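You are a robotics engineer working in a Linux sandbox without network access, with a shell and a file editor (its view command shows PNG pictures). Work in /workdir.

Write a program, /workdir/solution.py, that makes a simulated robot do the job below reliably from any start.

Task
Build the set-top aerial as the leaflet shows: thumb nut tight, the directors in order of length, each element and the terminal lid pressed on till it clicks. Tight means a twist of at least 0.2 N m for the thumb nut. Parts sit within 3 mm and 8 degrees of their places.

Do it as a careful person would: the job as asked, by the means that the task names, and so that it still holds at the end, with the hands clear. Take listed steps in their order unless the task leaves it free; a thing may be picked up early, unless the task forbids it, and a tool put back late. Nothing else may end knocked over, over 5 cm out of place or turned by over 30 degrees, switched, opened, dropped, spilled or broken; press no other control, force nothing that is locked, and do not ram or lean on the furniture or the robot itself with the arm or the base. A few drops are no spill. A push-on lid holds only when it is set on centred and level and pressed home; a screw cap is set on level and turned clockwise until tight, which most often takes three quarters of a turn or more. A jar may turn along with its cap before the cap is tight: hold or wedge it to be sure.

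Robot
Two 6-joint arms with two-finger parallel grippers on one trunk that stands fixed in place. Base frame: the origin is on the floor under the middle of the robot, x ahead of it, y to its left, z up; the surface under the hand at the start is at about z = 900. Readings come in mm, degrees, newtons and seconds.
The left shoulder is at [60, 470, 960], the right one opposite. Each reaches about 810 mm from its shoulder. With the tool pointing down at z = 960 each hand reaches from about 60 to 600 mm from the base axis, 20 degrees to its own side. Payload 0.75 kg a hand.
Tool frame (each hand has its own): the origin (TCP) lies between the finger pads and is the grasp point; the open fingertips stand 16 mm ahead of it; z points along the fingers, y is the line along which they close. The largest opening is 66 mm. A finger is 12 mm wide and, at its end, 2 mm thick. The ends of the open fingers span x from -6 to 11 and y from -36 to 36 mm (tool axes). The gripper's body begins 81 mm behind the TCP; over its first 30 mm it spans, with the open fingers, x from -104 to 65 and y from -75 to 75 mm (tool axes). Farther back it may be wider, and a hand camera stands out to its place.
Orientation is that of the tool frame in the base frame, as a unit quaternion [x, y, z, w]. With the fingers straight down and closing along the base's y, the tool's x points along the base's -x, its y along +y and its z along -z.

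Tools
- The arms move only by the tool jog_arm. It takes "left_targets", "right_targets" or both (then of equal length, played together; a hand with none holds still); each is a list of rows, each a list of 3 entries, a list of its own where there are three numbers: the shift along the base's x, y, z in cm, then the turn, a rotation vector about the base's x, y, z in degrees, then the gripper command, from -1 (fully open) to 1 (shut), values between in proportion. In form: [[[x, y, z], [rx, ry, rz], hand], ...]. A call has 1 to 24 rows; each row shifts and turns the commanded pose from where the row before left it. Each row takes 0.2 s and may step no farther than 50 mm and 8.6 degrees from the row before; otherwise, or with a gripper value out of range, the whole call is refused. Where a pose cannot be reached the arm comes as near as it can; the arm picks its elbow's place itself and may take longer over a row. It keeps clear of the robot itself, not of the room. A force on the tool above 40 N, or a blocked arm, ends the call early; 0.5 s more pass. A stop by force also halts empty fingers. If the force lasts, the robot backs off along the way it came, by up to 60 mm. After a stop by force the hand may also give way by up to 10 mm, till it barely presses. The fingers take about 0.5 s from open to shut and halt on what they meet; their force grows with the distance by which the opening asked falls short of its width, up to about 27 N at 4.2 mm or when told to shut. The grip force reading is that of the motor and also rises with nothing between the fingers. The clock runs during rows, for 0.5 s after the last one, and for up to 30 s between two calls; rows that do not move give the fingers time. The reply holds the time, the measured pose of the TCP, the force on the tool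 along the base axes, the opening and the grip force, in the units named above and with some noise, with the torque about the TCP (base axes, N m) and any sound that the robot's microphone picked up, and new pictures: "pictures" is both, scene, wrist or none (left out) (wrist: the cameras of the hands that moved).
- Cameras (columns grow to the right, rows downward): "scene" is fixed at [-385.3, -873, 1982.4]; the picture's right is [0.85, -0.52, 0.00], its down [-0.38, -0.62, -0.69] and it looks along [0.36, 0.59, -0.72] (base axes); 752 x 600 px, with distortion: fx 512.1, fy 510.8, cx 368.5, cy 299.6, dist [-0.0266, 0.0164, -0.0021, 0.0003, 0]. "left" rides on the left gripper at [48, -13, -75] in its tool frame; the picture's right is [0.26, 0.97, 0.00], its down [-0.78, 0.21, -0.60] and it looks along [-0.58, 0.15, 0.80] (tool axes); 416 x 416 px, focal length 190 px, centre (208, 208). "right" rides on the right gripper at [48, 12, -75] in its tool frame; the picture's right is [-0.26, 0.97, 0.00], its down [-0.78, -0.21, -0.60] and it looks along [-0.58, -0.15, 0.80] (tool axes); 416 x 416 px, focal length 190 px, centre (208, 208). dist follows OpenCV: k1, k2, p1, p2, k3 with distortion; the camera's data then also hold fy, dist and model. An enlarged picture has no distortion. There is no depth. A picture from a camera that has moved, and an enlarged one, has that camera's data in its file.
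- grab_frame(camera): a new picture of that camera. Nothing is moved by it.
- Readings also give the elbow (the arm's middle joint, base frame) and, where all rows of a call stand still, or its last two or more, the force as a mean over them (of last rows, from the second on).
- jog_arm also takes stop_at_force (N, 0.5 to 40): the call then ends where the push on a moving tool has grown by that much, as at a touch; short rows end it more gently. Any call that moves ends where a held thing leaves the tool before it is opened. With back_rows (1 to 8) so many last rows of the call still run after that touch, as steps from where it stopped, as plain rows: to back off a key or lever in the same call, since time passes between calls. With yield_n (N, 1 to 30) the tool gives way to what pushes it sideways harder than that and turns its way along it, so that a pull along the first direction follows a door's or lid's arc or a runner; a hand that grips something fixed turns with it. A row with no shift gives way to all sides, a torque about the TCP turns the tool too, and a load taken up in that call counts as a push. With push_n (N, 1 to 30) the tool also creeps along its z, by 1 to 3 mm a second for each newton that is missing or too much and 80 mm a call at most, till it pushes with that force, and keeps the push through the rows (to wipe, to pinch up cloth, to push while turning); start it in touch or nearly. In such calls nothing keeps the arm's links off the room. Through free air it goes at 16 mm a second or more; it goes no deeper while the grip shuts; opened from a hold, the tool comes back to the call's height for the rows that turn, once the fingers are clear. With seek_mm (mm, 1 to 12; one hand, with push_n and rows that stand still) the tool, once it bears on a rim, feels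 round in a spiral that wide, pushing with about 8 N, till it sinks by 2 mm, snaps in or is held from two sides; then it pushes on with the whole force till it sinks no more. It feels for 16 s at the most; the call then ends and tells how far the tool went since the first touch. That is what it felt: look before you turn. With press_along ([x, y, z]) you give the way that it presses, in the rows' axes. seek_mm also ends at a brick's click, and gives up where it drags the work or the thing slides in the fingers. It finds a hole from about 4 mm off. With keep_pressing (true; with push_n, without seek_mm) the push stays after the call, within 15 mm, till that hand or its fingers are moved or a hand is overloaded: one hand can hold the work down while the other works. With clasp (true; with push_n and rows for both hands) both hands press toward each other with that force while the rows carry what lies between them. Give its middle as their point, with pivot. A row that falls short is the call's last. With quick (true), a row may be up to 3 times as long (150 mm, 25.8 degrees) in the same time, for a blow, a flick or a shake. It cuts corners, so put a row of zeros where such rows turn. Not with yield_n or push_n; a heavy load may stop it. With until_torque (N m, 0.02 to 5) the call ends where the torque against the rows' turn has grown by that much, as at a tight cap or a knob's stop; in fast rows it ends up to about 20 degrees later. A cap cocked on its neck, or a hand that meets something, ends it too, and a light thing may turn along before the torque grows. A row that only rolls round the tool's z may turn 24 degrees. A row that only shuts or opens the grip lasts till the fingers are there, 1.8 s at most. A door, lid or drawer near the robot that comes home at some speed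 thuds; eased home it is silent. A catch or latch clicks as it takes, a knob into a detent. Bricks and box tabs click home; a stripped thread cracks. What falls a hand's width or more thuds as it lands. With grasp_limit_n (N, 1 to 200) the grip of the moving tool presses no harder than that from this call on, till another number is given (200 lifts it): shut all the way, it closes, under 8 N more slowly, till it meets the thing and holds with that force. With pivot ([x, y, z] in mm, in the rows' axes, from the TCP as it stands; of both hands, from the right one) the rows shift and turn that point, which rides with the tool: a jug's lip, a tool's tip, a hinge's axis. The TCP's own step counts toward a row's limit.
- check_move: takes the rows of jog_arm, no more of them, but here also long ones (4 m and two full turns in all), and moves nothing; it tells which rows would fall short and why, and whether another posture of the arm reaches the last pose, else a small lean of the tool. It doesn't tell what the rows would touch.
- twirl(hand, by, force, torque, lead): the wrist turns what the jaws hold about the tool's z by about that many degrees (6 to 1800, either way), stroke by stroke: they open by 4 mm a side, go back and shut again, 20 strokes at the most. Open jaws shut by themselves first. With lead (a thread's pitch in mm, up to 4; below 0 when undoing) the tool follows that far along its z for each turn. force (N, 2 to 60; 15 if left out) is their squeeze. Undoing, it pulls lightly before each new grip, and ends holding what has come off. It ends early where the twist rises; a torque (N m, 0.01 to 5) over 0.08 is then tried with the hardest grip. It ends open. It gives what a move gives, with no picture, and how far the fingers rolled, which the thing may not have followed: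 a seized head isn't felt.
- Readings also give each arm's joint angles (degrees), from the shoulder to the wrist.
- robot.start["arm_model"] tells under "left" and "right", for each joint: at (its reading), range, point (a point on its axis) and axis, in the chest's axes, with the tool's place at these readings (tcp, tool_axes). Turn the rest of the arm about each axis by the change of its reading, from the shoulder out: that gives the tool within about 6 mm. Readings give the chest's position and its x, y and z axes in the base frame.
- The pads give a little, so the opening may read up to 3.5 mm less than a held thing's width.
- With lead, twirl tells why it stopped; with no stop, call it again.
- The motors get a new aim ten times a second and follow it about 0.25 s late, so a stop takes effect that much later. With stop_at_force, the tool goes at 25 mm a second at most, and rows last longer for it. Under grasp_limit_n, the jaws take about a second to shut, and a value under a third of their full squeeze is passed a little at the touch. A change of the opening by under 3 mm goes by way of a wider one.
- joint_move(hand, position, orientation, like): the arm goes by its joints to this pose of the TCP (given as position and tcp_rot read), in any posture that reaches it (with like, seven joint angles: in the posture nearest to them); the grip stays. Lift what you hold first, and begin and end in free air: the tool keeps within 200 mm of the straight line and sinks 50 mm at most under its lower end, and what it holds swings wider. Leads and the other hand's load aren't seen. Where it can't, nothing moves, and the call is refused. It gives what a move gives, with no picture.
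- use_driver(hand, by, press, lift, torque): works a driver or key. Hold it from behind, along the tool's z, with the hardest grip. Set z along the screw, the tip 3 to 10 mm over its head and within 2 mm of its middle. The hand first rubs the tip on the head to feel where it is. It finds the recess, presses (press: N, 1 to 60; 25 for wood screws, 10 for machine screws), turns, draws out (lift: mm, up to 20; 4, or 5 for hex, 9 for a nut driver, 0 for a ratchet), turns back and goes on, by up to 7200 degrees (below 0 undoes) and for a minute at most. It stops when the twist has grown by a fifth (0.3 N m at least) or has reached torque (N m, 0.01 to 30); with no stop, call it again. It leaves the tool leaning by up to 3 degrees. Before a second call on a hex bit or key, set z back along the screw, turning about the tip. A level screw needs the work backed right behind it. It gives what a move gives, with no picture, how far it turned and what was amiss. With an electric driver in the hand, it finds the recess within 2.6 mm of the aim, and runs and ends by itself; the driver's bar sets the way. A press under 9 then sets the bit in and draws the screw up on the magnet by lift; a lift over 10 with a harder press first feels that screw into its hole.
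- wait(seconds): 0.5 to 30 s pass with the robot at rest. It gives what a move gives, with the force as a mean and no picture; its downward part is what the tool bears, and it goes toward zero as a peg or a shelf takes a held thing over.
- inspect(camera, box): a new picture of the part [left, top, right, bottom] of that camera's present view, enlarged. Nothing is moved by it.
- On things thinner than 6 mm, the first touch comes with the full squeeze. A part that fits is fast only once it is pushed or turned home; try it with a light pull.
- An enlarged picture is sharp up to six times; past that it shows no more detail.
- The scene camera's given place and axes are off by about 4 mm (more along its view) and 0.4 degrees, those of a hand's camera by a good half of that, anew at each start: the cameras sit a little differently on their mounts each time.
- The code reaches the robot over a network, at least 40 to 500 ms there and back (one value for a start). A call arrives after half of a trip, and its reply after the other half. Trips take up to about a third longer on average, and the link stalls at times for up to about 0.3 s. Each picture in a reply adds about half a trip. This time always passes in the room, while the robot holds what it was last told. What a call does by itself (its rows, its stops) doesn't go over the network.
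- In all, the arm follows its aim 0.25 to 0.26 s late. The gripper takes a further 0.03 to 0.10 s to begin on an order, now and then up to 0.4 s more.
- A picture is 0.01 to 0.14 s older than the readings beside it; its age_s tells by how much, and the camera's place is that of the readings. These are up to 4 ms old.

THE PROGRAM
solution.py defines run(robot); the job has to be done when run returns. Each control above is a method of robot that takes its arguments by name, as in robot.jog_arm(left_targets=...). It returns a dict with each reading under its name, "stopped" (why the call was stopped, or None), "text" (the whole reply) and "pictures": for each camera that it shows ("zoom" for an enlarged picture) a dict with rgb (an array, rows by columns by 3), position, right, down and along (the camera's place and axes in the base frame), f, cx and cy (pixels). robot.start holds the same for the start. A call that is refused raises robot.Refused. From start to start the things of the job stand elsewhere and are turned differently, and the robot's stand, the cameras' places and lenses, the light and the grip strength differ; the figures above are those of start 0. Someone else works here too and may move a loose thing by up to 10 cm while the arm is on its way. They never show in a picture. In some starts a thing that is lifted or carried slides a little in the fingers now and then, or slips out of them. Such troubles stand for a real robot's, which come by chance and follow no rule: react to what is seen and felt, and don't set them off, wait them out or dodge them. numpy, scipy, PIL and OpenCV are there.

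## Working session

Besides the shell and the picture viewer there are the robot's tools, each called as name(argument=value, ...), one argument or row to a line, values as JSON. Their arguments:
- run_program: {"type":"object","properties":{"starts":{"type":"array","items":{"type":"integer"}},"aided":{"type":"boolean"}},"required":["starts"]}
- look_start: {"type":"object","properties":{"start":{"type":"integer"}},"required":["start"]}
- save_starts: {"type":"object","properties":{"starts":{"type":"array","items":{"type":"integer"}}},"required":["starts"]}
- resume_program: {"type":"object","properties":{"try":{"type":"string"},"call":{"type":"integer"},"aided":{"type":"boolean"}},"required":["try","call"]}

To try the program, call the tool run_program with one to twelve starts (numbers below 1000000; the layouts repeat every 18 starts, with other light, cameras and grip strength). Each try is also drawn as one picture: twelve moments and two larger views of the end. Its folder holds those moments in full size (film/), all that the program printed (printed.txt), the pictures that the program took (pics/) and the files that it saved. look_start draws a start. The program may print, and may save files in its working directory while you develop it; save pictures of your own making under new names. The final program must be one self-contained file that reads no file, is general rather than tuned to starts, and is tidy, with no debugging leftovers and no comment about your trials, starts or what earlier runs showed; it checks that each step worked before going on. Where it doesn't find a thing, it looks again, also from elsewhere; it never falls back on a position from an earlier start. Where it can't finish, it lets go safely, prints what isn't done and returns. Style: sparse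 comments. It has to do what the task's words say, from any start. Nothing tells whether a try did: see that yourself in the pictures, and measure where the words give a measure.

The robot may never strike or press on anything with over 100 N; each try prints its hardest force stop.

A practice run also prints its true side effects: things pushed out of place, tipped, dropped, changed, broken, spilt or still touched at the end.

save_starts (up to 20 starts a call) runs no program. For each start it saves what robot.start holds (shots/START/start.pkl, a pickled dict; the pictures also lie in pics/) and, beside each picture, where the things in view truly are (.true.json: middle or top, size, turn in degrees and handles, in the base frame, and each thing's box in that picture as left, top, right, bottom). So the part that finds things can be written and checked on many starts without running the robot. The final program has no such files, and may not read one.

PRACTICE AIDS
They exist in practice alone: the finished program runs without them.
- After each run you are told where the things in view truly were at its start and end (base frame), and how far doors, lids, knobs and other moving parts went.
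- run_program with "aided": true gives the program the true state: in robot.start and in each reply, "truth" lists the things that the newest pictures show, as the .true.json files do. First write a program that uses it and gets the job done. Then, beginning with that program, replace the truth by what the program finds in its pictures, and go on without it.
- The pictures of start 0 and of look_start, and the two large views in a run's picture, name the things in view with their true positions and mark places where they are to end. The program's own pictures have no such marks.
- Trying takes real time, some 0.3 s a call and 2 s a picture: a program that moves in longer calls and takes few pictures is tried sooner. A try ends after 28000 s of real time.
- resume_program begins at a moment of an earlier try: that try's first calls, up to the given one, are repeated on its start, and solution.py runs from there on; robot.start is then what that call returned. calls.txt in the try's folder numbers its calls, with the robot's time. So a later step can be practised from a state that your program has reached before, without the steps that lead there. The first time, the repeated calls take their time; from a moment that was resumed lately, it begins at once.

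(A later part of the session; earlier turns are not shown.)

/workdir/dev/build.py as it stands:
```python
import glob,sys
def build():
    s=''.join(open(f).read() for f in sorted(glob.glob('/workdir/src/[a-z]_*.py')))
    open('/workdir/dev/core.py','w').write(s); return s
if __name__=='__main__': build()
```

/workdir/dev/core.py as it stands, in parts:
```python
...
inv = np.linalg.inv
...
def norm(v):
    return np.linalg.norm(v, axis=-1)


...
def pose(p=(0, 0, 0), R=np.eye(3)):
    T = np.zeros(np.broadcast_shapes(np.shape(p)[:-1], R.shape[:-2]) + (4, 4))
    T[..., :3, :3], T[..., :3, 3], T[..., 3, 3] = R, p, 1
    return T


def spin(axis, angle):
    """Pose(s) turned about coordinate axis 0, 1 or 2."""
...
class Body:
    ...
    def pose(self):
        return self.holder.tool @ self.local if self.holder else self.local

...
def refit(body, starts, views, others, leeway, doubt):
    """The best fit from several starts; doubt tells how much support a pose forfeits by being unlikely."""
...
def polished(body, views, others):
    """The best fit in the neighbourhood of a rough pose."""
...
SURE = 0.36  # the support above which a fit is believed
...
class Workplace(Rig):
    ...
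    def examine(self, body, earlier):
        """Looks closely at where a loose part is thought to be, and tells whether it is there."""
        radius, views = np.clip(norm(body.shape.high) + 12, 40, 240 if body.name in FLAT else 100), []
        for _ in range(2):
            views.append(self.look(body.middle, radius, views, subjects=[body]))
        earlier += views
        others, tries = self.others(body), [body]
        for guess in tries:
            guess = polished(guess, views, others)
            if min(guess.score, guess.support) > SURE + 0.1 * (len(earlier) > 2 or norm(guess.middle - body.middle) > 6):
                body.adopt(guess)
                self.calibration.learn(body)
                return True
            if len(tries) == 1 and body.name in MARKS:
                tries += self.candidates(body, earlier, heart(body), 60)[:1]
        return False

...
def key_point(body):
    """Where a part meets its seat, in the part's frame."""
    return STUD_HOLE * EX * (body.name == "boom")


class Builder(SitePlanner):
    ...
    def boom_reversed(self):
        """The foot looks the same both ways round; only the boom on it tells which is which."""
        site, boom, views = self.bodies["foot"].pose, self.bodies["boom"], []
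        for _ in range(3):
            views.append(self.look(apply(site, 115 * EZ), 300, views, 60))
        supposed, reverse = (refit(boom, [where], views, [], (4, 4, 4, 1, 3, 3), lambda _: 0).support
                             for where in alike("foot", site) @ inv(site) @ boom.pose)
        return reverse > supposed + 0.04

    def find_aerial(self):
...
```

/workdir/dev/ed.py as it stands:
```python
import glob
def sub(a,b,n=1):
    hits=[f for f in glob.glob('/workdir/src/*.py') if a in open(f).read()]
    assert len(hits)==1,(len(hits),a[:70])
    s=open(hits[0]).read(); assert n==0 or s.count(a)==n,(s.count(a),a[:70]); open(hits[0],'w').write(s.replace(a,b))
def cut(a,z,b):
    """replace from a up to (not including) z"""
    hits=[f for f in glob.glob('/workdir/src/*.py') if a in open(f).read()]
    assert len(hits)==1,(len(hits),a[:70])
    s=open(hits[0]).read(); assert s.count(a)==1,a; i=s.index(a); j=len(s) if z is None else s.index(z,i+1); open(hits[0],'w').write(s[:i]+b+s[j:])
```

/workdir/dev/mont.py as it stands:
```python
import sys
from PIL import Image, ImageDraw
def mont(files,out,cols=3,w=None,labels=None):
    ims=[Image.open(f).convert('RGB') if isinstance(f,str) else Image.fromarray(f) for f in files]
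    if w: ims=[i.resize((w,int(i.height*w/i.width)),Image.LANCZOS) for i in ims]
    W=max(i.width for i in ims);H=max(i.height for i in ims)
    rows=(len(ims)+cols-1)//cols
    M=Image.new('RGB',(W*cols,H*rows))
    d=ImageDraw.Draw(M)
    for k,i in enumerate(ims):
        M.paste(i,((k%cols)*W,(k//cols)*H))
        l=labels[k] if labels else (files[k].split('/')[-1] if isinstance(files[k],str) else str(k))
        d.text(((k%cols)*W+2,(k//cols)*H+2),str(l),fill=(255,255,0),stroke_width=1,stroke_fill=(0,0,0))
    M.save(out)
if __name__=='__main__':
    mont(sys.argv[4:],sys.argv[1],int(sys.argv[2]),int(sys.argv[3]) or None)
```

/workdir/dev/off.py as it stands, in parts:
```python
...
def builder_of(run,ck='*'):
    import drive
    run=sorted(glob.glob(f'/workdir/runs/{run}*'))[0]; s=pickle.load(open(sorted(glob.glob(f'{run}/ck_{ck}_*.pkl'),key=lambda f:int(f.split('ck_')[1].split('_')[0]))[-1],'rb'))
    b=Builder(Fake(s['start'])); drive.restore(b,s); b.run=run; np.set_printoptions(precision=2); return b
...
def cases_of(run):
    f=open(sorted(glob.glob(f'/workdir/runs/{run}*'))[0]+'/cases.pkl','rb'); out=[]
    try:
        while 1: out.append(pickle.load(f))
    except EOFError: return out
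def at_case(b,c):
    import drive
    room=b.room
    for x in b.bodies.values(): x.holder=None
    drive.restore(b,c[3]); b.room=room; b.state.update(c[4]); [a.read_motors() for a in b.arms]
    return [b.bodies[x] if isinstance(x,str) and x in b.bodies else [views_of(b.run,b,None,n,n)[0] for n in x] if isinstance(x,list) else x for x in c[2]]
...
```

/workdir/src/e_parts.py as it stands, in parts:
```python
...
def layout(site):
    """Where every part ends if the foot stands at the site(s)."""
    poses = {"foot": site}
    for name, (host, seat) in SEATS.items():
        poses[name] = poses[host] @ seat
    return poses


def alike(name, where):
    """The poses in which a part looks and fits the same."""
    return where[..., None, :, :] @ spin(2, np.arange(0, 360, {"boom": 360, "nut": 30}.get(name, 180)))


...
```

```bash
cd /workdir; cat src/f_fit.py; cat dev/t_rev.py; cat dev/use; cat solution.py; cat dev/mocks
```

```text
# ---------------------------------------------------------------- fitting shapes to pictures

class Body:
    """A shape at a pose: in the room, or in the tool frame of the arm that holds it."""

    def __init__(self, name, shape, where=None, holder=None):
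        self.name, self.shape, self.local, self.holder = name, shape, where, holder
        self.support, self.traces, self.score = 0.0, [], 0.0

    def adopt(self, guess):
        self.local = levelled(guess.local, guess.local[2, 3]) if self.name == "foot" else guess.local
        self.support, self.traces = guess.support, guess.traces

    @property
    def pose(self):
        return self.holder.tool @ self.local if self.holder else self.local

    @property
    def middle(self):
        return apply(self.pose, (self.shape.low + self.shape.high) / 2)

    def carrier(self, view):
        return view.tools[self.holder] if self.holder else np.eye(4)

    def pose_in(self, view):
        return self.carrier(view) @ self.local

    def at(self, where):
        return Body(self.name, self.shape, where, self.holder)


@functools.cache
def hand_shape(opening):
    solids = [*both_fingers(FINGER, opening), block(56, 150, (-110, -81)), block(60, 60, (-230, -81)),
              block((-104, 0), 50, (-150, -90)), block((25, 65), 44, (-105, -72))]
    return Shape([("black", corners, 0) for corners in solids], step=25)


def sharpest(views, point, count):
    showing = [v for v in views if v.depth(point) > 40 and v.sees(v.project(point), 8)]
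    return sorted(showing, key=lambda v: norm(point - v.eye) / v.f)[:count]


def in_sight(view, points, bodies):
    """Indices of the points that lie in the picture with no body and no hand before them."""
    index = np.nonzero(view.sees(view.project(points)) & (view.depth(points) > 25))[0]
    other = view.arm.rig.other(view.arm)
    for body in [*bodies, Body("hand", hand_shape(round(view.widths[other])), np.eye(4), other)]:
        back, shape = inv(body.pose_in(view)), body.shape
        local, eye = apply(back, points[index]), apply(back, view.eye)
        cuts = (np.stack([shape.low, shape.high])[:, None] - local) / (eye - local + 1e-9)
        hidden = np.maximum(cuts.min(0).max(1), 0) < np.minimum(cuts.max(0).min(1), 1)
        if hidden.any():
            hidden[hidden] = shape.hides(local[hidden], eye)
            index = index[~hidden]
    return index


class Trace:
    """A body's edges in one view, each with the contrast peaks found across it."""

    STEPS = np.arange(-12, 13)

    def __init__(self, body, view, bodies, reach, slide, most=260):
        self.body, self.view, self.slide, where = body, view, slide, body.pose_in(view)
        points, along, weight = body.shape.outline(apply(inv(where), view.eye))
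        points += np.outer(0.4 * body.shape.edges[4] * (weight == ROD), where[2, :3])  # rods mirror the table below
        index = np.nonzero((weight > 0) & view.sees(view.project(apply(where, points))))[0]
        index = index[::len(index) // most + 1]
        self.index = index = index[in_sight(view, apply(where, points[index]), bodies)]
        self.points, self.weight = points[index], weight[index]
        world = apply(where, self.points)
        self.uv, self.scale = view.project(world), view.depth(world) / view.f
        if not len(index):
            return
        tangent = unit(view.project(world + along[index] @ where[:3, :3].T) - self.uv)
        self.normal, self.uv = tangent[:, ::-1] * (-1, 1), self.uv + slide / self.scale[:, None]
        pixel = np.median(self.scale)
        self.stride = stride = max(reach / pixel / 10, 0.5)
        across = self.uv[:, None] + self.normal[:, None] * self.STEPS[:, None] * stride
        rod, paint = self.weight == ROD, body.shape.edges[5][index, None]
        flank = np.where(rod, 1.45 * body.shape.edges[4][index], 1.0) / self.scale
        flank = (np.hypot(flank, 1.2)[:, None] * self.normal)[:, None]
        before, after = view.tone(across[:, 1:-1] - flank, stride), view.tone(across[:, 1:-1] + flank, stride)
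        strip = sum(view.tone(across + k * tangent[:, None] * max(stride, 1), stride) for k in (-0.6, 0.6)) / 2
        response = contrast(strip[:, 2:], strip[:, :-2]) / min(stride, 1)
        inside, outside = likeness(before, paint), likeness(after, paint)
        fitting = np.where(self.weight[:, None] == CONTOUR, 0.25 + 0.75 * inside - 0.2 * outside * (1 + inside),
                           0.3 + 0.7 * np.maximum(inside, outside))
        if rod.any():
            before, core, after = (view.tone(across[rod, 1:-1] + k * flank[rod], 1 / pixel) for k in (-1, 0, 1))
            response[rod] = np.maximum(contrast(core, (before + after) / 2) - 0.4 * contrast(before, after), 0)
            fitting[rod] = 0.15 + 0.85 * likeness(core, paint[rod])
        left, middle, right = response[:, :-2], response[:, 1:-1], response[:, 2:]
        peak = (middle > left) & (middle >= right)
        self.places = (self.STEPS[2:-2] + peak * 0.5 * (left - right) / (left + right - 2 * middle - 1e-9)) * stride
        self.strength = peak * middle ** 2.2 / (middle ** 2 + 0.045 ** 2) * fitting[:, 1:-1]

    def votes(self, slides):
        """How much contrast the edges would lie on for each of these slides of the view."""
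        profile = np.pad(ndimage.convolve1d(np.minimum(self.strength, 0.6), (0.25, 0.75, 1, 0.75, 0.25)), ((0, 0), (1, 1)))
        steps = np.clip(np.round(slides @ self.normal.T / (self.scale * self.stride)), -11, 11).astype(int)
        return profile[np.arange(len(profile)), steps + 11] @ self.weight

    def errors(self, tolerance):
        """Distances in mm to the likeliest peaks, their weights, and how they change with pose and slide."""
        view, carrier, where = self.view, self.body.carrier(self.view), self.body.pose_in(self.view)
        world = apply(where, self.points)
        uv = view.project(world)
        moved = np.sum((uv - self.uv + self.slide / self.scale[:, None]) * self.normal, 1)
        gaps = (self.places - moved[:, None]) * self.scale[:, None]
        width = np.hypot(tolerance, 0.6 * self.scale)
        merit = self.strength / (1 + (gaps / width[:, None]) ** 2) ** 2
        best = np.arange(len(gaps)), merit.argmax(1)
        inward = -np.sum(self.normal * (uv - view.centre), 1) / view.f
        pull = np.c_[self.normal, inward] @ view.pose[:3, :3].T
        change = np.c_[pull @ carrier[:3, :3], np.radians(np.cross(world - where[:3, 3], pull)) @ carrier[:3, :3]]
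        self.support = np.minimum(merit[best] / 0.6, 1)
        return gaps[best], self.weight * self.support / (2 * width) ** 2, np.c_[change, self.normal]


def support(traces, play=4.0):
    """The share of the edges that the pictures bear out; a view that had to slide far counts for little."""
    borne_out = sum(t.support @ t.weight / (1 + (norm(t.slide) / play) ** 4) for t in traces)
    return borne_out / (sum(t.weight.sum() for t in traces) + 5)


SEARCH = np.array([point for point in itertools.product(np.linspace(-1, 1, 21), repeat=2) if norm(point) < 1.01])


def fit(bodies, views, others=(), reaches=(6, 3, 1.5), leeway=(10, 10, 10, 10, 10, 10), search=False):
    """Moves the bodies onto the edges in the views. Each view may slide a little as a whole."""
    first, count, holder = [b.local for b in bodies], 6 * len(bodies), bodies[0].holder
    slides = np.zeros((len(views), 2))
    play = np.repeat([0.15 if view.arm is holder else 0.7 for view in views], 2)
    stiffness = np.r_[np.resize(np.array(leeway, float), count), play] ** -2
    for stage, reach in enumerate(reaches):
        traces = {(i, j): Trace(body, view, [*bodies, *others], reach, slides[j])
                  for i, body in enumerate(bodies) for j, view in enumerate(views)}
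        traces = {key: trace for key, trace in traces.items() if len(trace.points) > 5}
        searching = search and not stage
        for (_, j), trace in traces.items() if searching else ():
            slides[j] = reach * SEARCH[np.argmax((trace.votes(reach * SEARCH) + 0.1) * (1 - 0.15 * norm(SEARCH)))]
        for share in (0.25, 0.2, 0.15, 0.12) if searching else (0.6, 0.45, 0.3, 0.2):
            drift = np.r_[np.concatenate([offset(b.local, f) for b, f in zip(bodies, first)]), slides.ravel()]
            H, g = np.diag(stiffness), -stiffness * drift
            for (i, j), trace in traces.items():
                gap, weight, change = trace.errors(reach * share)
                k = np.r_[6 * i:6 * i + 6, count + 2 * j:count + 2 * j + 2]
                H[np.ix_(k, k)] += change.T @ (change * weight[:, None])
                g[k] += change.T @ (gap * weight)
            step = np.linalg.solve(H, g)
            slides += step[count:].reshape(-1, 2)
            for i, body in enumerate(bodies):
                body.local = nudged(body.local, step[6 * i:6 * i + 6])
    for i, body in enumerate(bodies):
        body.traces = [trace for key, trace in traces.items() if key[0] == i]
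        body.support = support(body.traces)


def refit(body, starts, views, others, leeway, doubt):
    """The best fit from several starts; doubt tells how much support a pose forfeits by being unlikely."""
    def merit(guess):
        return guess.support - doubt(guess.local)

    tries = []
    for start, reach in itertools.product(starts, (3.5, 9)):
        tries.append(body.at(start))
        fit(tries[-1:], views, others, (reach, 2.5), leeway, search=reach > 5)
    tries = sorted(tries, key=merit)[-4:]
    for guess in tries:
        fit([guess], views, others, (3, 1.5, 1.2), leeway)
    return max(tries, key=merit)
from off import *
for run in ('030_start147','029_start139','030_start4','030_start131'):
    b=builder_of(run)
    for c in [c for c in cases_of(run) if c[1]=='track' and c[2][0]=='boom' and len(c[2][1])==2 and not any(a['held'] for a in c[3]['arms'])][:3]:
        boom,views=at_case(b,c); site=b.bodies['foot'].pose
        print(run,c[0],[round(refit(boom,[w],views,[],(4,4,4,1,3,3),lambda _:0).support,2) for w in alike("foot", site) @ inv(site) @ boom.pose])
#!/bin/sh
# use [checkpoint|-] [until]
cd /workdir; python dev/build.py
R=None; [ -n "$1" ] && [ "$1" != - ] && R="'$(echo $(realpath $1))'"
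U=None; [ -n "$2" ] && U="'$2'"
cat > solution.py <<X
import sys; sys.path.insert(0,'/workdir/dev')
from drive import drive
def run(robot): drive(robot,$R,$U)
X
import sys; sys.path.insert(0,'/workdir/dev')
from drive import drive
def run(robot): drive(robot,None,None)
#!/bin/sh
cd /workdir/dev; python build.py; echo ${@:-$(seq 0 17)} | tr ' ' '\n' | xargs -P2 -I{} sh -c 'sleep 0.$(( {} % 2 * 7 )); timeout 400 python mock.py {} 2>&1 | tail -3'
```

```bash
cd /workdir; cat src/b_arm.py src/l_handle.py
```

```text
JOINT_LOW = np.array([-100, -70, 30, -120, 12, -168])
JOINT_HIGH = np.array([100, 66, 165, 120, 120, 168])
SOFTNESS = np.array([1.33, 0.216, 0.252, 5.7, 1.55, 5.5])  # degrees per N m
FULL_OPENING = 66.0
SLACK = 16.0  # how much wider than a part the fingers open


class Trouble(Exception):
    """A step did not go as it should."""


class NoWay(Trouble):
    """The arms cannot do a step as things stand."""


class NoGrasp(NoWay):
    """No grasp leads from where a part lies to where it is wanted."""


class Lost(Trouble):
    """A part is nowhere on the table."""


SETBACKS = Trouble, ValueError, IndexError  # the last two arise where a search is left with nothing to choose from


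def fingers_down(yaw=0.0, pitch=0.0, roll=0.0):
    return spin(2, yaw) @ spin(1, 180 + np.asarray(pitch)) @ spin(0, roll)


class Arm:
    """One arm. Poses are true ones: the readings corrected by the calibration."""

    def __init__(self, rig, name):
        self.rig, self.name, self.side = rig, name, 1 if name == "left" else -1
        start = rig.state
        model = start["arm_model"][name]
        chest = np.round(start["chest position"])
        self.shoulder = chest + model["point"][1]
        tool = pose(chest + model["tcp"], Rotation.from_matrix(np.transpose(model["tool_axes"])).as_matrix())
        picture = start["pictures"][name]
        self.given_mount = inv(tool) @ camera_pose(picture)
        self.f, self.centre = picture["f"], np.array([picture["cx"], picture["cy"]])
        self.errors = np.zeros(17)      # joint offsets, the camera's shift and turn, the shoulder's shift and tilt
        self.slack = np.zeros(6)        # where each joint lies in its friction band, -1 to 1
        self.read_motors()
        self.command = self.lead(self.q, self.slack)
        self.opening = FULL_OPENING
        self.held, self.taken, self.held_width = None, None, 0.0
        self.table_tone = np.zeros(3, np.float32)

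    @property
    def base(self):
        return pose(self.shoulder + self.errors[12:15]) @ spin(0, self.errors[15]) @ spin(1, self.errors[16])

    def fk(self, q):
        return forward(q, self.base, self.side)[2]

    def ik(self, T):
        return inverse(T, self.base, self.side)

    def reading(self, key):
        return np.array(self.rig.state[f"{self.name}_{key}"], float)

    def read_motors(self):
        read = pose(self.reading("position"), Rotation.from_quat(self.reading("tcp_rot")).as_matrix())
        self.motors = inverse(read, pose(self.shoulder), self.side)

    @property
    def q(self):
        return self.motors + self.errors[:6]

    @property
    def tool(self):
        return self.fk(self.q)

    @property
    def mount(self):
        return pose(self.errors[6:9], rot(self.errors[9:12])) @ self.given_mount

    @property
    def width(self):
        return float(self.reading("width"))

    def margin(self, T):
        """Degrees left to the nearest joint limit; negative out of reach."""
        q = self.ik(T) - self.errors[:6]
        return np.minimum(q - JOINT_LOW, JOINT_HIGH - q).min(-1)

    def lead(self, q, slack):
        """The command that holds the joints at these angles against their sag and friction."""
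        reach = norm(forward(q, np.eye(4), self.side)[1][:2, 3]) / 1000
        sag, band = (0, 0.3 - 2.8 * reach, -0.52, 0, 0, 0), (0.15, 0.08 + 1.5 * reach, 0.38, 0.12, 0.17, 0.1)
        return forward(q - self.errors[:6] + sag + np.multiply(band, slack), pose(self.shoulder), self.side)[2]

    def give(self, force, point=None):
        """How far the joints yield when the tool exerts a force at a point."""
        local = np.zeros(3) if point is None else apply(inv(self.tool), point)
        levers = np.degrees(apply(self.fk(self.q + 0.01 * np.eye(6)), local) - apply(self.tool, local)) / 10
        return SOFTNESS * (levers @ force)

    def rows_to(self, command):
        step, self.command = offset(command, self.command), command
        n = int(max(norm(step[:3]) / 49, norm(step[3:]) / 8.5)) + 1
        return [[list(step[:3] / 10 / n), list(step[3:] / n), 1 - 2 * self.opening / FULL_OPENING]] * n

    def rows(self, path):
        rows = []
        for before, q in zip([self.q, *path], path):
            self.slack = np.clip(self.slack + (q - before) / 0.04, -1, 1)
            rows += self.rows_to(self.lead(q, self.slack))
        return rows

    def push(self, force, point=None, trim=0.0):
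        """Bear on what the tool touches with about this force; with none, go slack."""
        give, start = self.give(np.array(force, float), point), self.command
        self.slack = np.clip(give / 0.3, -1, 1)
        way = offset(self.lead(self.q + give + trim, self.slack), start)
        rows = [row for share in (1 / 3, 2 / 3, 1) for row in self.rows_to(nudged(start, share * way))]
        return self.rig.play({self: rows}, free=False)

    def line(self, goal, step=40.0, turn=6.0):
        """Joint angles along the straight way to a pose, as far as the arm reaches."""
        way = offset(goal, self.tool)
        n = int(max(norm(way[:3]) / step, norm(way[3:]) / turn)) + 1
        return self.along(nudged(self.tool, way * np.arange(1, n + 1)[:, None] / n))

    def along(self, tools):
        reached = self.margin(tools) > -15
        return self.ik(tools[reached]) if reached.any() else [self.q]

    def arc(self, start, goal, step=32.0, turn=5.6):
        """Joint angles from one set to another, with a soft beginning and end."""
        probe = self.fk(np.linspace(start, goal, 13))
        way = offset(probe[1:], probe[:-1])
        share = np.linspace(0, 1, int(max(norm(way[:, :3]).sum() / step, norm(way[:, 3:]).sum() / turn)) + 4)[1:]
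        return start + np.outer(share ** 2 * (3 - 2 * share), goal - start)

    def follow(self, path, **options):
        return self.rig.play({self: self.rows(path)}, **options)

    def settle(self, goal, tolerance=1.0, step=12.0):
        """Goes straight to a pose through free air, correcting till it is there."""
        for attempt in range(3):
            self.follow(self.line(goal, step))
            error = norm(offset(self.tool, goal)[:3] * (1, 1, 0.6))
            if error < tolerance:
                return
            if attempt and error > 7:
                raise Trouble(f"the {self.name} hand is held up")

    def roll(self, turn, **options):
        """Turns the tool clockwise about its own axis."""
        return self.rig.play({self: self.rows_to(self.command @ spin(2, turn))}, free=False, **options)

    def set_opening(self, opening):
        self.opening = min(opening, FULL_OPENING)
        self.rig.play({self: self.rows_to(self.command) * 2}, free=False)

    def take(self, body, local):
        if body.holder:
            body.holder.held = None
        body.local, body.holder = local, self
        self.held, self.taken, self.held_width = body, local, self.width

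    def forget_load(self):
        if self.held:
            self.held.local, self.held.holder, self.held = self.held.pose, None, None

    def let_go(self):
        self.forget_load()
        self.set_opening(self.width + SLACK)

    def back_off(self, distance=35.0):
        self.follow(self.line(self.tool @ shift(z=-distance), 10))


def camera_pose(picture):
    axes = np.stack([picture["right"], picture["down"], picture["along"]], 1)
    return pose(picture["position"], Rotation.from_matrix(axes).as_matrix())


class Rig:
    """The link to the robot, with its latest readings."""

    def __init__(self, robot):
        self.robot, self.state = robot, dict(robot.start)
        self.arms = [Arm(self, "left"), Arm(self, "right")]
        self.snapped = self.popped = False  # whether a part was heard to click on, or to pop off, lately
        self.clicks = 0                     # how many parts have clicked and not popped off

    def other(self, arm):
        return self.arms[1 - self.arms.index(arm)]

    def call(self, control, **arguments):
        try:
            reply = getattr(self.robot, control)(**arguments)
        except self.robot.Refused as refusal:
            raise Trouble(f"a call was refused ({refusal})") from refusal
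        self.state.update(reply)
        heard = str(reply.get("heard"))
        self.snapped |= "snap" in heard
        self.popped |= "pop" in heard
        self.clicks += heard.count("snap") - heard.count("pop")
        for arm in self.arms if "left_position" in reply else ():
            arm.read_motors()
        for arm in self.arms:
            if arm.held and arm.width < 0.45 * arm.held_width:
                name = arm.held.name
                arm.forget_load()
                raise Trouble(f"the {name} slipped out of the fingers")
        return reply

    def play(self, rows, free=True, **options):
        count = max(len(r) for r in rows.values())
        rows = {arm: r + [[[0, 0, 0], [0, 0, 0], r[-1][2]]] * (count - len(r)) for arm, r in rows.items()}
        done = False
        try:
            for i in range(0, count, 24):
                reply = self.call("jog_arm", **{f"{a.name}_targets": r[i:i + 24] for a, r in rows.items()}, **options)
                if reply["stopped"]:
                    break
            done = not reply["stopped"]
        finally:
            for arm in rows if free or not done else ():
                arm.command = arm.lead(arm.q, arm.slack)
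        return reply


# ---------------------------------------------------------------- handling parts

RISES = {"foot": 0, "mast": 46, "boom": 46, "nut": 27}  # how far a part is lifted straight up from where it sits


def rise_of(body):
    return RISES.get(body.name, 24)


class Handler(Workplace):
    """Picks parts up, passes them from hand to hand and puts them down."""

    def reach_costs(self, body, places, obstacles, usable=True):
        """By arm, place and grasp: the cost of taking the part from that place, or of leaving it there."""
        grasps = Grasps(body.name, body.shape)
        usable = np.broadcast_to(usable, grasps.firm.shape)
        costs = np.full((2, len(places), len(usable)), np.inf)
        costs[:, :, usable] = [access(arm, places[:, None] @ grasps.tools[usable], grasps.widths[usable], obstacles,
                                      rise_of(body)) for arm in self.arms]
        return costs

    def pick_costs(self, body, obstacles):
        return self.reach_costs(body, body.pose[None], obstacles)[:, 0]

    def lying_on(self, body):
        """The other bodies that the part would catch on when lifted."""
        lifted = inv(pose(np.outer(np.arange(4, 40, 3), EZ)) @ body.pose)
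        return [other for other in self.others(body, *self.fitted) if other.name in MARKS
                and norm(other.middle - body.middle) < norm(other.shape.high) + norm(body.shape.high)
                and body.shape.distance(apply(lifted @ other.pose, other.shape.cloud)).min() < 0.5]

    def approach(self, arm, body, grasp, width):
        arm.opening = min(width + SLACK, FULL_OPENING)
        self.move(arm, body.pose @ grasp @ shift(z=-35))
        return self.zoom(arm, apply(body.pose @ grasp, FINGERTIP), np.clip(body.shape.high.max(), 35, 70))

    def close_on(self, arm, body, grasp, width):
        arm.settle(body.pose @ grasp @ shift(z=-20), 2.5)
        arm.settle(body.pose @ grasp, step=6)
        error = offset(inv(body.pose @ grasp) @ arm.tool, np.eye(4)) * (1, 0, 1, 0, 1, 0)
        arm.set_opening(0)
        if abs(arm.width + 0.7 - width) > 3:
            arm.set_opening(max(width, arm.width) + SLACK)
            arm.back_off()
            raise Trouble(f"the fingers missed the {body.name}")
        arm.take(body, inv(grasp @ nudged(np.eye(4), error)))

    def grip(self, arm, body, grasp, width):
        """Takes hold of a loose part, after a last look that it is still there."""
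        view, guess = self.approach(arm, body, grasp, width), body.at(body.local)
        views = [view, *(trace.view for trace in body.traces)]
        fit([guess], views, self.others(body), (4, 2, 1.5), leeway=(4, 4, 4, 1.5, 1.5, 3))
        if support([trace for trace in guess.traces if trace.view is view]) < 0.4 * body.support:
            raise Trouble(f"the {body.name} is not where it was")
        body.local, body.traces = guess.local, []
        self.close_on(arm, body, grasp, width)

    def feel(self, body, views):
        """Finds how a held part sits: it may have slid or swung, but it stays midway between the fingers."""
        def change(local, since):
            return offset(local @ inv(since) @ pivot, pivot)

        def doubt(local):
            askew = norm(change(local, arm.taken) * (0, 1, 0, 0.3, 0, 0.3))
            moved = norm(change(local, body.local) * (1.5, 1.5, 1.5, 1, 1, 1))
            sunk = np.mean(obstacles.from_bodies(apply(arm.tool @ local, skin)) < -2)
            return 0.02 * min(max(askew - 2, 0), 6) + min(moved / 90, 0.25) / len(views) ** 1.5 + min(sunk, 0.1)

        arm, pivot, tries = body.holder, pose(FINGERTIP - 5 * EZ), []
        obstacles, skin = self.obstacles(), body.shape.cloud[body.shape.cloud[:, 2] > 0][::4]
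        centred = nudged(pivot, change(body.local, arm.taken) * (1, 0, 1, 0.5, 1, 0.5)) @ inv(pivot) @ arm.taken
        down = unit(-arm.tool[2, :3] * (1, 0, 1) + 0.3 * EZ)
        for turns, slides in [((0, 6, -6, 14, -14), (0 * EZ, 9 * down)), ((0, 10, -10), (10 * EX, -10 * EX, -9 * down)),
                              (np.r_[-84:-20:12, 24:90:12], (3 * down,))][:2 + (len(views) > 1)]:
            starts = [pose(slide) @ pivot @ spin(1, turn) @ inv(pivot) @ centred for turn in turns for slide in slides]
            tries.append(refit(body, starts, views, self.others(body), (5, 0.7, 5, 1, 3 * len(views), 1), doubt))
            tries[-1].score = tries[-1].support - doubt(tries[-1].local)
            if best(tries).support > 1.2 * SURE:
                break
        body.adopt(best(tries))
        self.calibration.learn(body)

    def meeting(self, body, wanted):
        """A pose in the air for the giving hand, and the grasp with which the other hand takes the part there."""
        grasps, giver, obstacles = Grasps(body.name, body.shape), body.holder, self.obstacles()
        taker = self.other(giver)
        room = gaps(grasps.balls, grasps.bulk(inv(body.local), giver.width)).min(1)
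        wanted = np.where(room > -3, wanted + np.exp(-room / 8), np.inf)
        options = np.argsort(wanted)[:min(40, np.isfinite(wanted).sum())]
        x, y, z, yaw, tilt, roll = CHANCE.uniform((280, -160, 1010, 0, 0, 0), (480, 160, 1200, 360, 100, 360), (9000, 6)).T
        tools = pose(np.c_[x, y, z]) @ fingers_down(yaw, tilt) @ spin(2, roll)
        tools = tools[(giver.margin(tools) > 3) & (self.room.inset((tools @ body.local)[:, :3, 3]) > 70)]
        takes = (tools @ body.local)[:, None] @ grasps.tools[options]
        cost = (strain(giver, tools) + strain(giver, tools @ shift(z=-35)) + tools[:, 2, 3] / 200)[:, None]
        cost = (cost + strain(taker, takes) + strain(taker, takes @ shift(z=-35))) / 2 + wanted[options]
        for i, j in zip(*np.unravel_index(np.argsort(cost, None)[:min(1500, np.isfinite(cost).sum())], cost.shape)):
            way, hand = takes[i, j] @ pose(np.outer((0, 35), -EZ)), hand_balls(grasps.widths[options[j]] + SLACK)
            giving = arm_balls(giver, giver.ik(tools[i]), hand_balls(giver.width))
            if (obstacles.spare(giver, tools[i][None], cargo_of(giver))[0] > 15
                    and obstacles.spare(taker, way, hand).min() > 15
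                    and gaps(arm_balls(taker, taker.ik(way), hand), giving).min() > 2):
                return tools[i], options[j]
        raise NoWay(f"the hands cannot pass the {body.name}")

    def hand_over(self, body, wanted):
        grasps, giver = Grasps(body.name, body.shape), body.holder
        taker, (tool, index) = self.other(giver), self.meeting(body, wanted)
        self.move(giver, tool)
        own = self.zoom(giver, heart(body), 80)
        self.feel(body, [own, self.look(heart(body), 90, [own], 30, [body])])
        view = self.approach(taker, body, grasps.tools[index], grasps.widths[index])
        self.feel(body, [view, self.zoom(giver, heart(body), 60)])
        self.close_on(taker, body, grasps.tools[index], grasps.widths[index])
        giver.let_go()
        giver.back_off()
        return index

    def pick_up(self, body, onward):
        grasps = Grasps(body.name, body.shape)
        total = self.pick_costs(body, self.obstacles(body)) + onward
        if not np.isfinite(total.min()):
            raise NoGrasp(f"no grasp serves for the {body.name}")
        side, index = np.unravel_index(total.argmin(), total.shape)
        arm = self.arms[side]
        self.grip(arm, body, grasps.tools[index], grasps.widths[index])
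        arm.follow(arm.line(shift(z=rise_of(body) + 4) @ arm.tool, 8))
        return index

    def fetch(self, body, places):
        """Takes a fresh grasp of a part, one with a finite cost at the places, and returns its index."""
        grasps = Grasps(body.name, body.shape)
        onward = grasps.relayed(places)
        wanted = onward + grasps.costs + self.whims(onward.shape)
        index = None if body.holder else self.pick_up(body, wanted)
        while True:
            side = self.arms.index(body.holder)
            if index is not None and places[side, index] <= onward[side, index]:
                return index
            index = self.hand_over(body, wanted[1 - side])

    def whims(self, shape):
        """After setbacks, chance has a say in the choices, so that a failed way is not just repeated."""
        return CHANCE.uniform(0, 0.5 * self.setbacks + 1e-6, shape)

    def carry(self, body, places):
        """Brings a held part over the handiest of the places, and returns that place's index."""
        arm = body.holder
        cost = access(arm, places @ inv(body.local), arm.width, self.obstacles(), rise_of(body), leeway=3.5)
        if not np.isfinite(cost.min()):
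            raise NoWay(f"the {body.name} sits badly in the fingers")
        self.move(arm, shift(z=rise_of(body)) @ places[cost.argmin()] @ inv(body.local))
        return cost.argmin()

    def elbow_room(self, body, spots):
        """How far a part at each spot would stay from where the others have to be gripped."""
        hearts = [np.r_[heart(other), 0] for other in self.others(body) if other.name not in BOARDS]
        return gaps(placed(spots, body.shape.balls), np.array(hearts)).min(1, initial=55)

    def free_spots(self, body, ghosts=(), count=60):
        """Poses in which the part stands clear on the table or on a board's plate."""
        shape, here = body.shape, np.r_[body.pose[:2, 3], heading(body.pose[:3, 0])]
        x, y, yaw = np.r_[CHANCE.uniform((250, -700, 0), (600, 700, 360), (int(80 * norm(shape.high)), 3)),
                          here + CHANCE.normal(size=(3000, 3)) ** (3, 1, 3) * (20, 200, 4)].T
        spots = pose(np.c_[x, y, 0 * x + TABLE - shape.low[2]]) @ spin(2, yaw)
        boards = [self.bodies[name] for name in BOARDS]
        for board in boards:
            inside = np.abs(apply(inv(board.pose), spots[:, :3, 3])[:, :2]) < board.shape.high[:2] - 25
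            spots[inside.all(1), 2, 3] += FLOORS[1] * (body.name != "boom")
        spots = spots[np.min([norm(spots[:, :2, 3] - arm.shoulder[:2]) for arm in self.arms], 0) < 600]
        inset = self.room.inset(apply(spots, shape.corners))
        spots = spots[(inset.min(1) > 15) & (self.room.inset(spots[:, :3, 3]) > 40)]
        parts, everything = self.obstacles(body, *boards, extra=ghosts), self.obstacles(body)
        for balls in (shape.balls[::19], shape.balls[::5], shape.balls):
            spots = spots[parts.clearance(placed(spots, balls), floor=0).min(1, initial=FAR) > 14]
            spots = spots[everything.clearance(placed(shift(z=10) @ spots, balls)).min(1, initial=FAR) > 7.5]
        return spots[np.argsort(CHANCE.uniform(0, 11, len(spots)) - self.elbow_room(body, spots))[:count]]

    def put_down(self, body, spots):
        arm = body.holder
        spot = spots[self.carry(body, spots)]
        self.feel(body, [self.zoom(arm, apply(arm.tool, FINGERTIP), 80)])
        arm.settle(shift(z=10) @ spot @ inv(body.local), 1.5)
        arm.follow(arm.line(shift(z=-1.5) @ spot @ inv(body.local), 3), free=False)
        arm.let_go()
        arm.back_off()

    def move_aside(self, body, ghosts, onward):
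        """Stands a part on a free spot, clear of the ghosts, from which it can go on at the onward costs."""
        grasps, obstacles = Grasps(body.name, body.shape), self.obstacles(body, extra=ghosts)
        spots = self.free_spots(body, ghosts)
        if not len(spots):
            raise NoWay(f"no free spot for the {body.name}")
        there = self.reach_costs(body, spots, obstacles, grasps.firm | (body.name == "boom") & (grasps.tools[:, 2, 2] < -0.6))
        there += (np.minimum((there + (grasps.costs + onward)[:, None]).min((0, 2)), 12) + (20 / self.elbow_room(body, spots)) ** 2 * 6
                  + 3 * np.exp(-self.room.inset(spots[:, :3, 3]) / 50) + norm(spots[:, :3, 3] - body.middle) / 800)[:, None]
        index = self.fetch(body, there.min(1))
        cost = there[self.arms.index(body.holder), :, index]
        self.put_down(body, spots[cost <= cost.min() + 0.5])

    def empty_hands(self, keep):
        """Sets down what the hands hold: upright if the grasp allows it, else as it hangs."""
        for arm in self.arms:
            if arm.held and not any(arm.held is thing for thing in keep):
                body, obstacles = arm.held, self.obstacles()
                spots = self.free_spots(body, count=200)
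                if not np.isfinite(access(arm, spots @ inv(body.local), arm.width, obstacles, rise_of(body))).any():
                    hanging = fingers_down() @ pose(R=body.local[:3, :3])
                    bulk = np.r_[body.shape.corners, apply(inv(body.local), FINGERTIP + 3 * EZ)[None]]
                    spots = shift(z=body.shape.low[2] - apply(hanging, bulk)[:, 2].min()) @ spots @ hanging
                    spots = spots[obstacles.clearance(placed(spots, body.shape.balls)).min(1) > -2]
                self.put_down(body, spots)

    def withdraw(self):
        """Draws the hands back from whatever they are close to."""
        for arm in self.arms:
            if self.obstacles(beside=self.other(arm)).clearance(balls_of(arm)).min() > 10:
                continue
            if arm.held and arm.held.name != "foot":
                arm.follow(arm.line(shift(z=rise_of(arm.held)) @ arm.tool, 6))
            else:
                arm.let_go()
                arm.back_off()
            if self.room.clutter(balls_of(arm)[:, :3]).min() < 20:
                arm.follow(arm.line(shift(z=40) @ arm.tool, 10))

    def persist(self, step, *arguments, tries=8):
        """Does a step, starting over after each setback, and after every other one with empty hands."""
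        for setbacks in range(tries):
            for body in self.bodies.values():
                body.traces = []
            try:
                self.setbacks = setbacks
                if setbacks:
                    self.withdraw()
                self.empty_hands(arguments if setbacks % 2 else ())
                return step(*arguments)
            except SETBACKS as trouble:
                if isinstance(trouble, Lost):
                    raise
                if setbacks == tries - 1:
                    raise Trouble(trouble) from trouble
                print(f"Trying again: {trouble}.")
```

```bash
cd /workdir/dev && python - <<'E'
from ed import *
sub('''        supposed, reverse = (refit(boom, [where], views, [], (4, 4, 4, 1, 3, 3), lambda _: 0).support
                             for where in alike("foot", site) @ inv(site) @ boom.pose)
        return reverse > supposed + 0.04
''','''        stud = pose(key_point(boom))
        swings = [stud @ spin(2, yaw) @ spin(1, droop) @ inv(stud) for yaw in (-3, 0, 3) for droop in (0, 3.5, 7)]
        supposed, reverse = (refit(boom, layout(way)["boom"] @ swings, views, [], (4, 4, 4, 1, 3, 3), lambda _: 0).support
                             for way in alike("foot", site))
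        return reverse > max(supposed + 0.08, 0.8 * SURE)
''')
sub('''            guess = polished(guess, views, others)
            if min(guess.score, guess.support) > SURE + 0.1 * (len(earlier) > 2 or norm(guess.middle - body.middle) > 6):
''','''            guess = polished(guess, views, others)
            surprising = body.name != "foot" and (len(earlier) > 2 or norm(guess.middle - body.middle) > 6)
            if min(guess.score, guess.support) > SURE + 0.1 * surprising:
''')
E
python build.py
cat > t_rev.py <<'E'
from off import *
for run in ('030_start147','029_start139','030_start4','030_start131'):
    b=builder_of(run)
    for c in [c for c in cases_of(run) if c[1]=='track' and c[2][0]=='boom' and len(c[2][1])==2 and not any(a['held'] for a in c[3]['arms'])][:3]:
        boom,views=at_case(b,c); site=b.bodies['foot'].pose
        stud = pose(key_point(boom))
        swings = [stud @ spin(2, yaw) @ spin(1, droop) @ inv(stud) for yaw in (-3, 0, 3) for droop in (0, 3.5, 7)]
        print(run,c[0],[round(refit(boom,layout(w)["boom"]@swings,views,[],(4,4,4,1,3,3),lambda _:0).support,2) for w in alike("foot", site)])
E
time python t_rev.py; sed -n 1,70p ../src/e_parts.py
```

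```text
030_start147 349 [np.float64(0.57), np.float64(0.27)]
030_start147 610 [np.float64(0.28), np.float64(0.56)]
030_start147 697 [np.float64(0.41), np.float64(0.59)]
029_start139 215 [np.float64(0.62), np.float64(0.35)]
029_start139 314 [np.float64(0.62), np.float64(0.18)]
029_start139 403 [np.float64(0.6), np.float64(0.44)]
030_start4 217 [np.float64(0.55), np.float64(0.31)]
030_start4 337 [np.float64(0.52), np.float64(0.32)]
030_start4 413 [np.float64(0.52), np.float64(0.38)]
030_start131 259 [np.float64(0.59), np.float64(0.41)]
030_start131 345 [np.float64(0.61), np.float64(0.27)]
030_start131 480 [np.float64(0.58), np.float64(0.37)]


# ---------------------------------------------------------------- the parts

STUD_HOLE = -50.0
DIRECTORS = {"red": 188, "orange": 179, "yellow": 170, "green": 161, "blue": 152, "purple": 143, "white": 134}
HOLES = dict(zip(["reflector", "dipole", *DIRECTORS], (-210, -148, -92, -8, 36, 80, 124, 168, 211)))
SEATS = {  # in the leaflet's order: what each part goes on, and where
    "mast": ("foot", shift(z=12)), "boom": ("mast", shift(-STUD_HOLE, 0, 94.7)), "nut": ("mast", shift(z=109.7)),
    **{name: ("boom", shift(HOLES[name], 0, 15)) for name in ("reflector", "dipole")}, "lid": ("dipole", shift(z=22)),
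    **{name: ("boom", shift(HOLES[name], 0, 15)) for name in DIRECTORS}}


def layout(site):
    """Where every part ends if the foot stands at the site(s)."""
    poses = {"foot": site}
    for name, (host, seat) in SEATS.items():
        poses[name] = poses[host] @ seat
    return poses


def alike(name, where):
    """The poses in which a part looks and fits the same."""
    return where[..., None, :, :] @ spin(2, np.arange(0, 360, {"boom": 360, "nut": 30}.get(name, 180)))


def cheeks(paint, length=18, root=0.0, tip=-7.5):
    section = [(7.9, root), (11.9, root), (11.9, tip), (9.6, tip), (7.9, tip + 0.22 * (root - tip))]
    return [(paint, np.array([(x * length / 2, s * y, z) for x in (-1, 1) for y, z in section]), 0) for s in (-1, 1)]


def element(paint, height, solids, rods, rims=()):
    saddle = [(paint, block(18, 23.8, (0, height)), 1), *cheeks(paint)]
    return Shape(saddle + solids, [(paint, (0, 0, -9), (0, 0, 1), 2.25), *rods], rims)


def part_shapes():
    plate = np.array([p + (i * 98.4, j * 30.4, 0) for i in (-1, 1) for j in (-1, 1) for p in ring(31, 16, 2, 11.8)
                      if min(p[0] * i, p[1] * j) > -0.1])
    bend = np.array([(11 * np.cos(t), 101.5 + 11 * np.sin(t), 8.2) for t in np.linspace(0, np.pi, 5)])
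    loop = np.r_[bend, bend * (-1, -1, 1)]
    shapes = {
        "foot": Shape([("slate", plate, 0), ("black", block(37.9, 31.8, (11.8, 46)), 0)],
                      rims=[frame(25.5, 19.6, 46)], step=4),
        "mast": Shape([("tube", block(19.6, 13.6, (0, 89)), 0), ("black", block(39.7, 23.8, (88, 94.7)), 0),
                       *cheeks("black", 39.7, 94.7, 103)], [("metal", (0, 0, 94), (0, 0, 126), 3)]),
        "boom": Shape([("metal", block(449, 15, (0, 15)), 0), ("red", block((-231.7, -224.5), 15, (0, 15)), 0),
                       ("black", block((224.5, 231.7), 15, (0, 15)), 0)],
                      rims=[frame(9, 9, 15, STUD_HOLE)] + [frame(7.8, 7.8, 15, x) for x in HOLES.values()], step=4),
        "nut": Shape([("brass", ring(12.85, 12, 5.3, 15), 0), ("brass", ring(7.5, 12, 0, 6), 0)],
                     rims=[ring(3.5, 12, 15)], step=2),
        "reflector": element("black", 14, [("black", block(11.8, 17.6, (2, 70)), 1)],
                             [("metal", (0, -130, z), (0, 130, z), 3) for z in (7.3, 35.5, 63)]),
        "dipole": element("white", 6, [("white", block(32, 42, (4.6, 22)), 0)],
                          [("metal", a, b, 2.5) for a, b in zip(loop, np.roll(loop, 1, 0))], [frame(27.5, 37.4, 22)]),
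        "lid": Shape([("grey", block(33.8, 43.8, (0, 10)), 1.5), ("grey", block(27, 36.5, (-6, 1)), 0)]),
        "director board": Shape([("wood", block(250, 200, (0, 8)), 0), ("wood", block(244, 14, (8, 24)), 0)],
                                rims=[frame(6, 6, 24, 36 * i) for i in range(-3, 4)], step=4.5),
        "fittings board": Shape([("wood", block(200, 280, (0, 8)), 0), ("wood", block((0, 98), 14, (8, 24)), 0),
                                 ("wood", block((-83, -37), (55, 95), (8, 30)), 0)],
                                rims=[frame(21, 15, 30, -60) + 75 * EY], step=4.5),
    }
    for paint, length in DIRECTORS.items():
        shapes[paint] = element(paint, 14, [], [("metal", (0, -length / 2, 7), (0, length / 2, 7), 2.5)])
    return shapes
real	0m8.291s
user	0m9.162s
sys	0m0.120s
```

```bash
cd /workdir; time dev/mocks 138
```

```text
138 ok calls 405 pics 143 time 1258 cpu 83 mem 247 (406.2 -123.3 900.3 y84 t0.0) again::1 **:2 hand_over:boo,red,ora,blu,blu move_aside:whi
real	1m23.603s
user	1m22.865s
sys	0m0.710s
```

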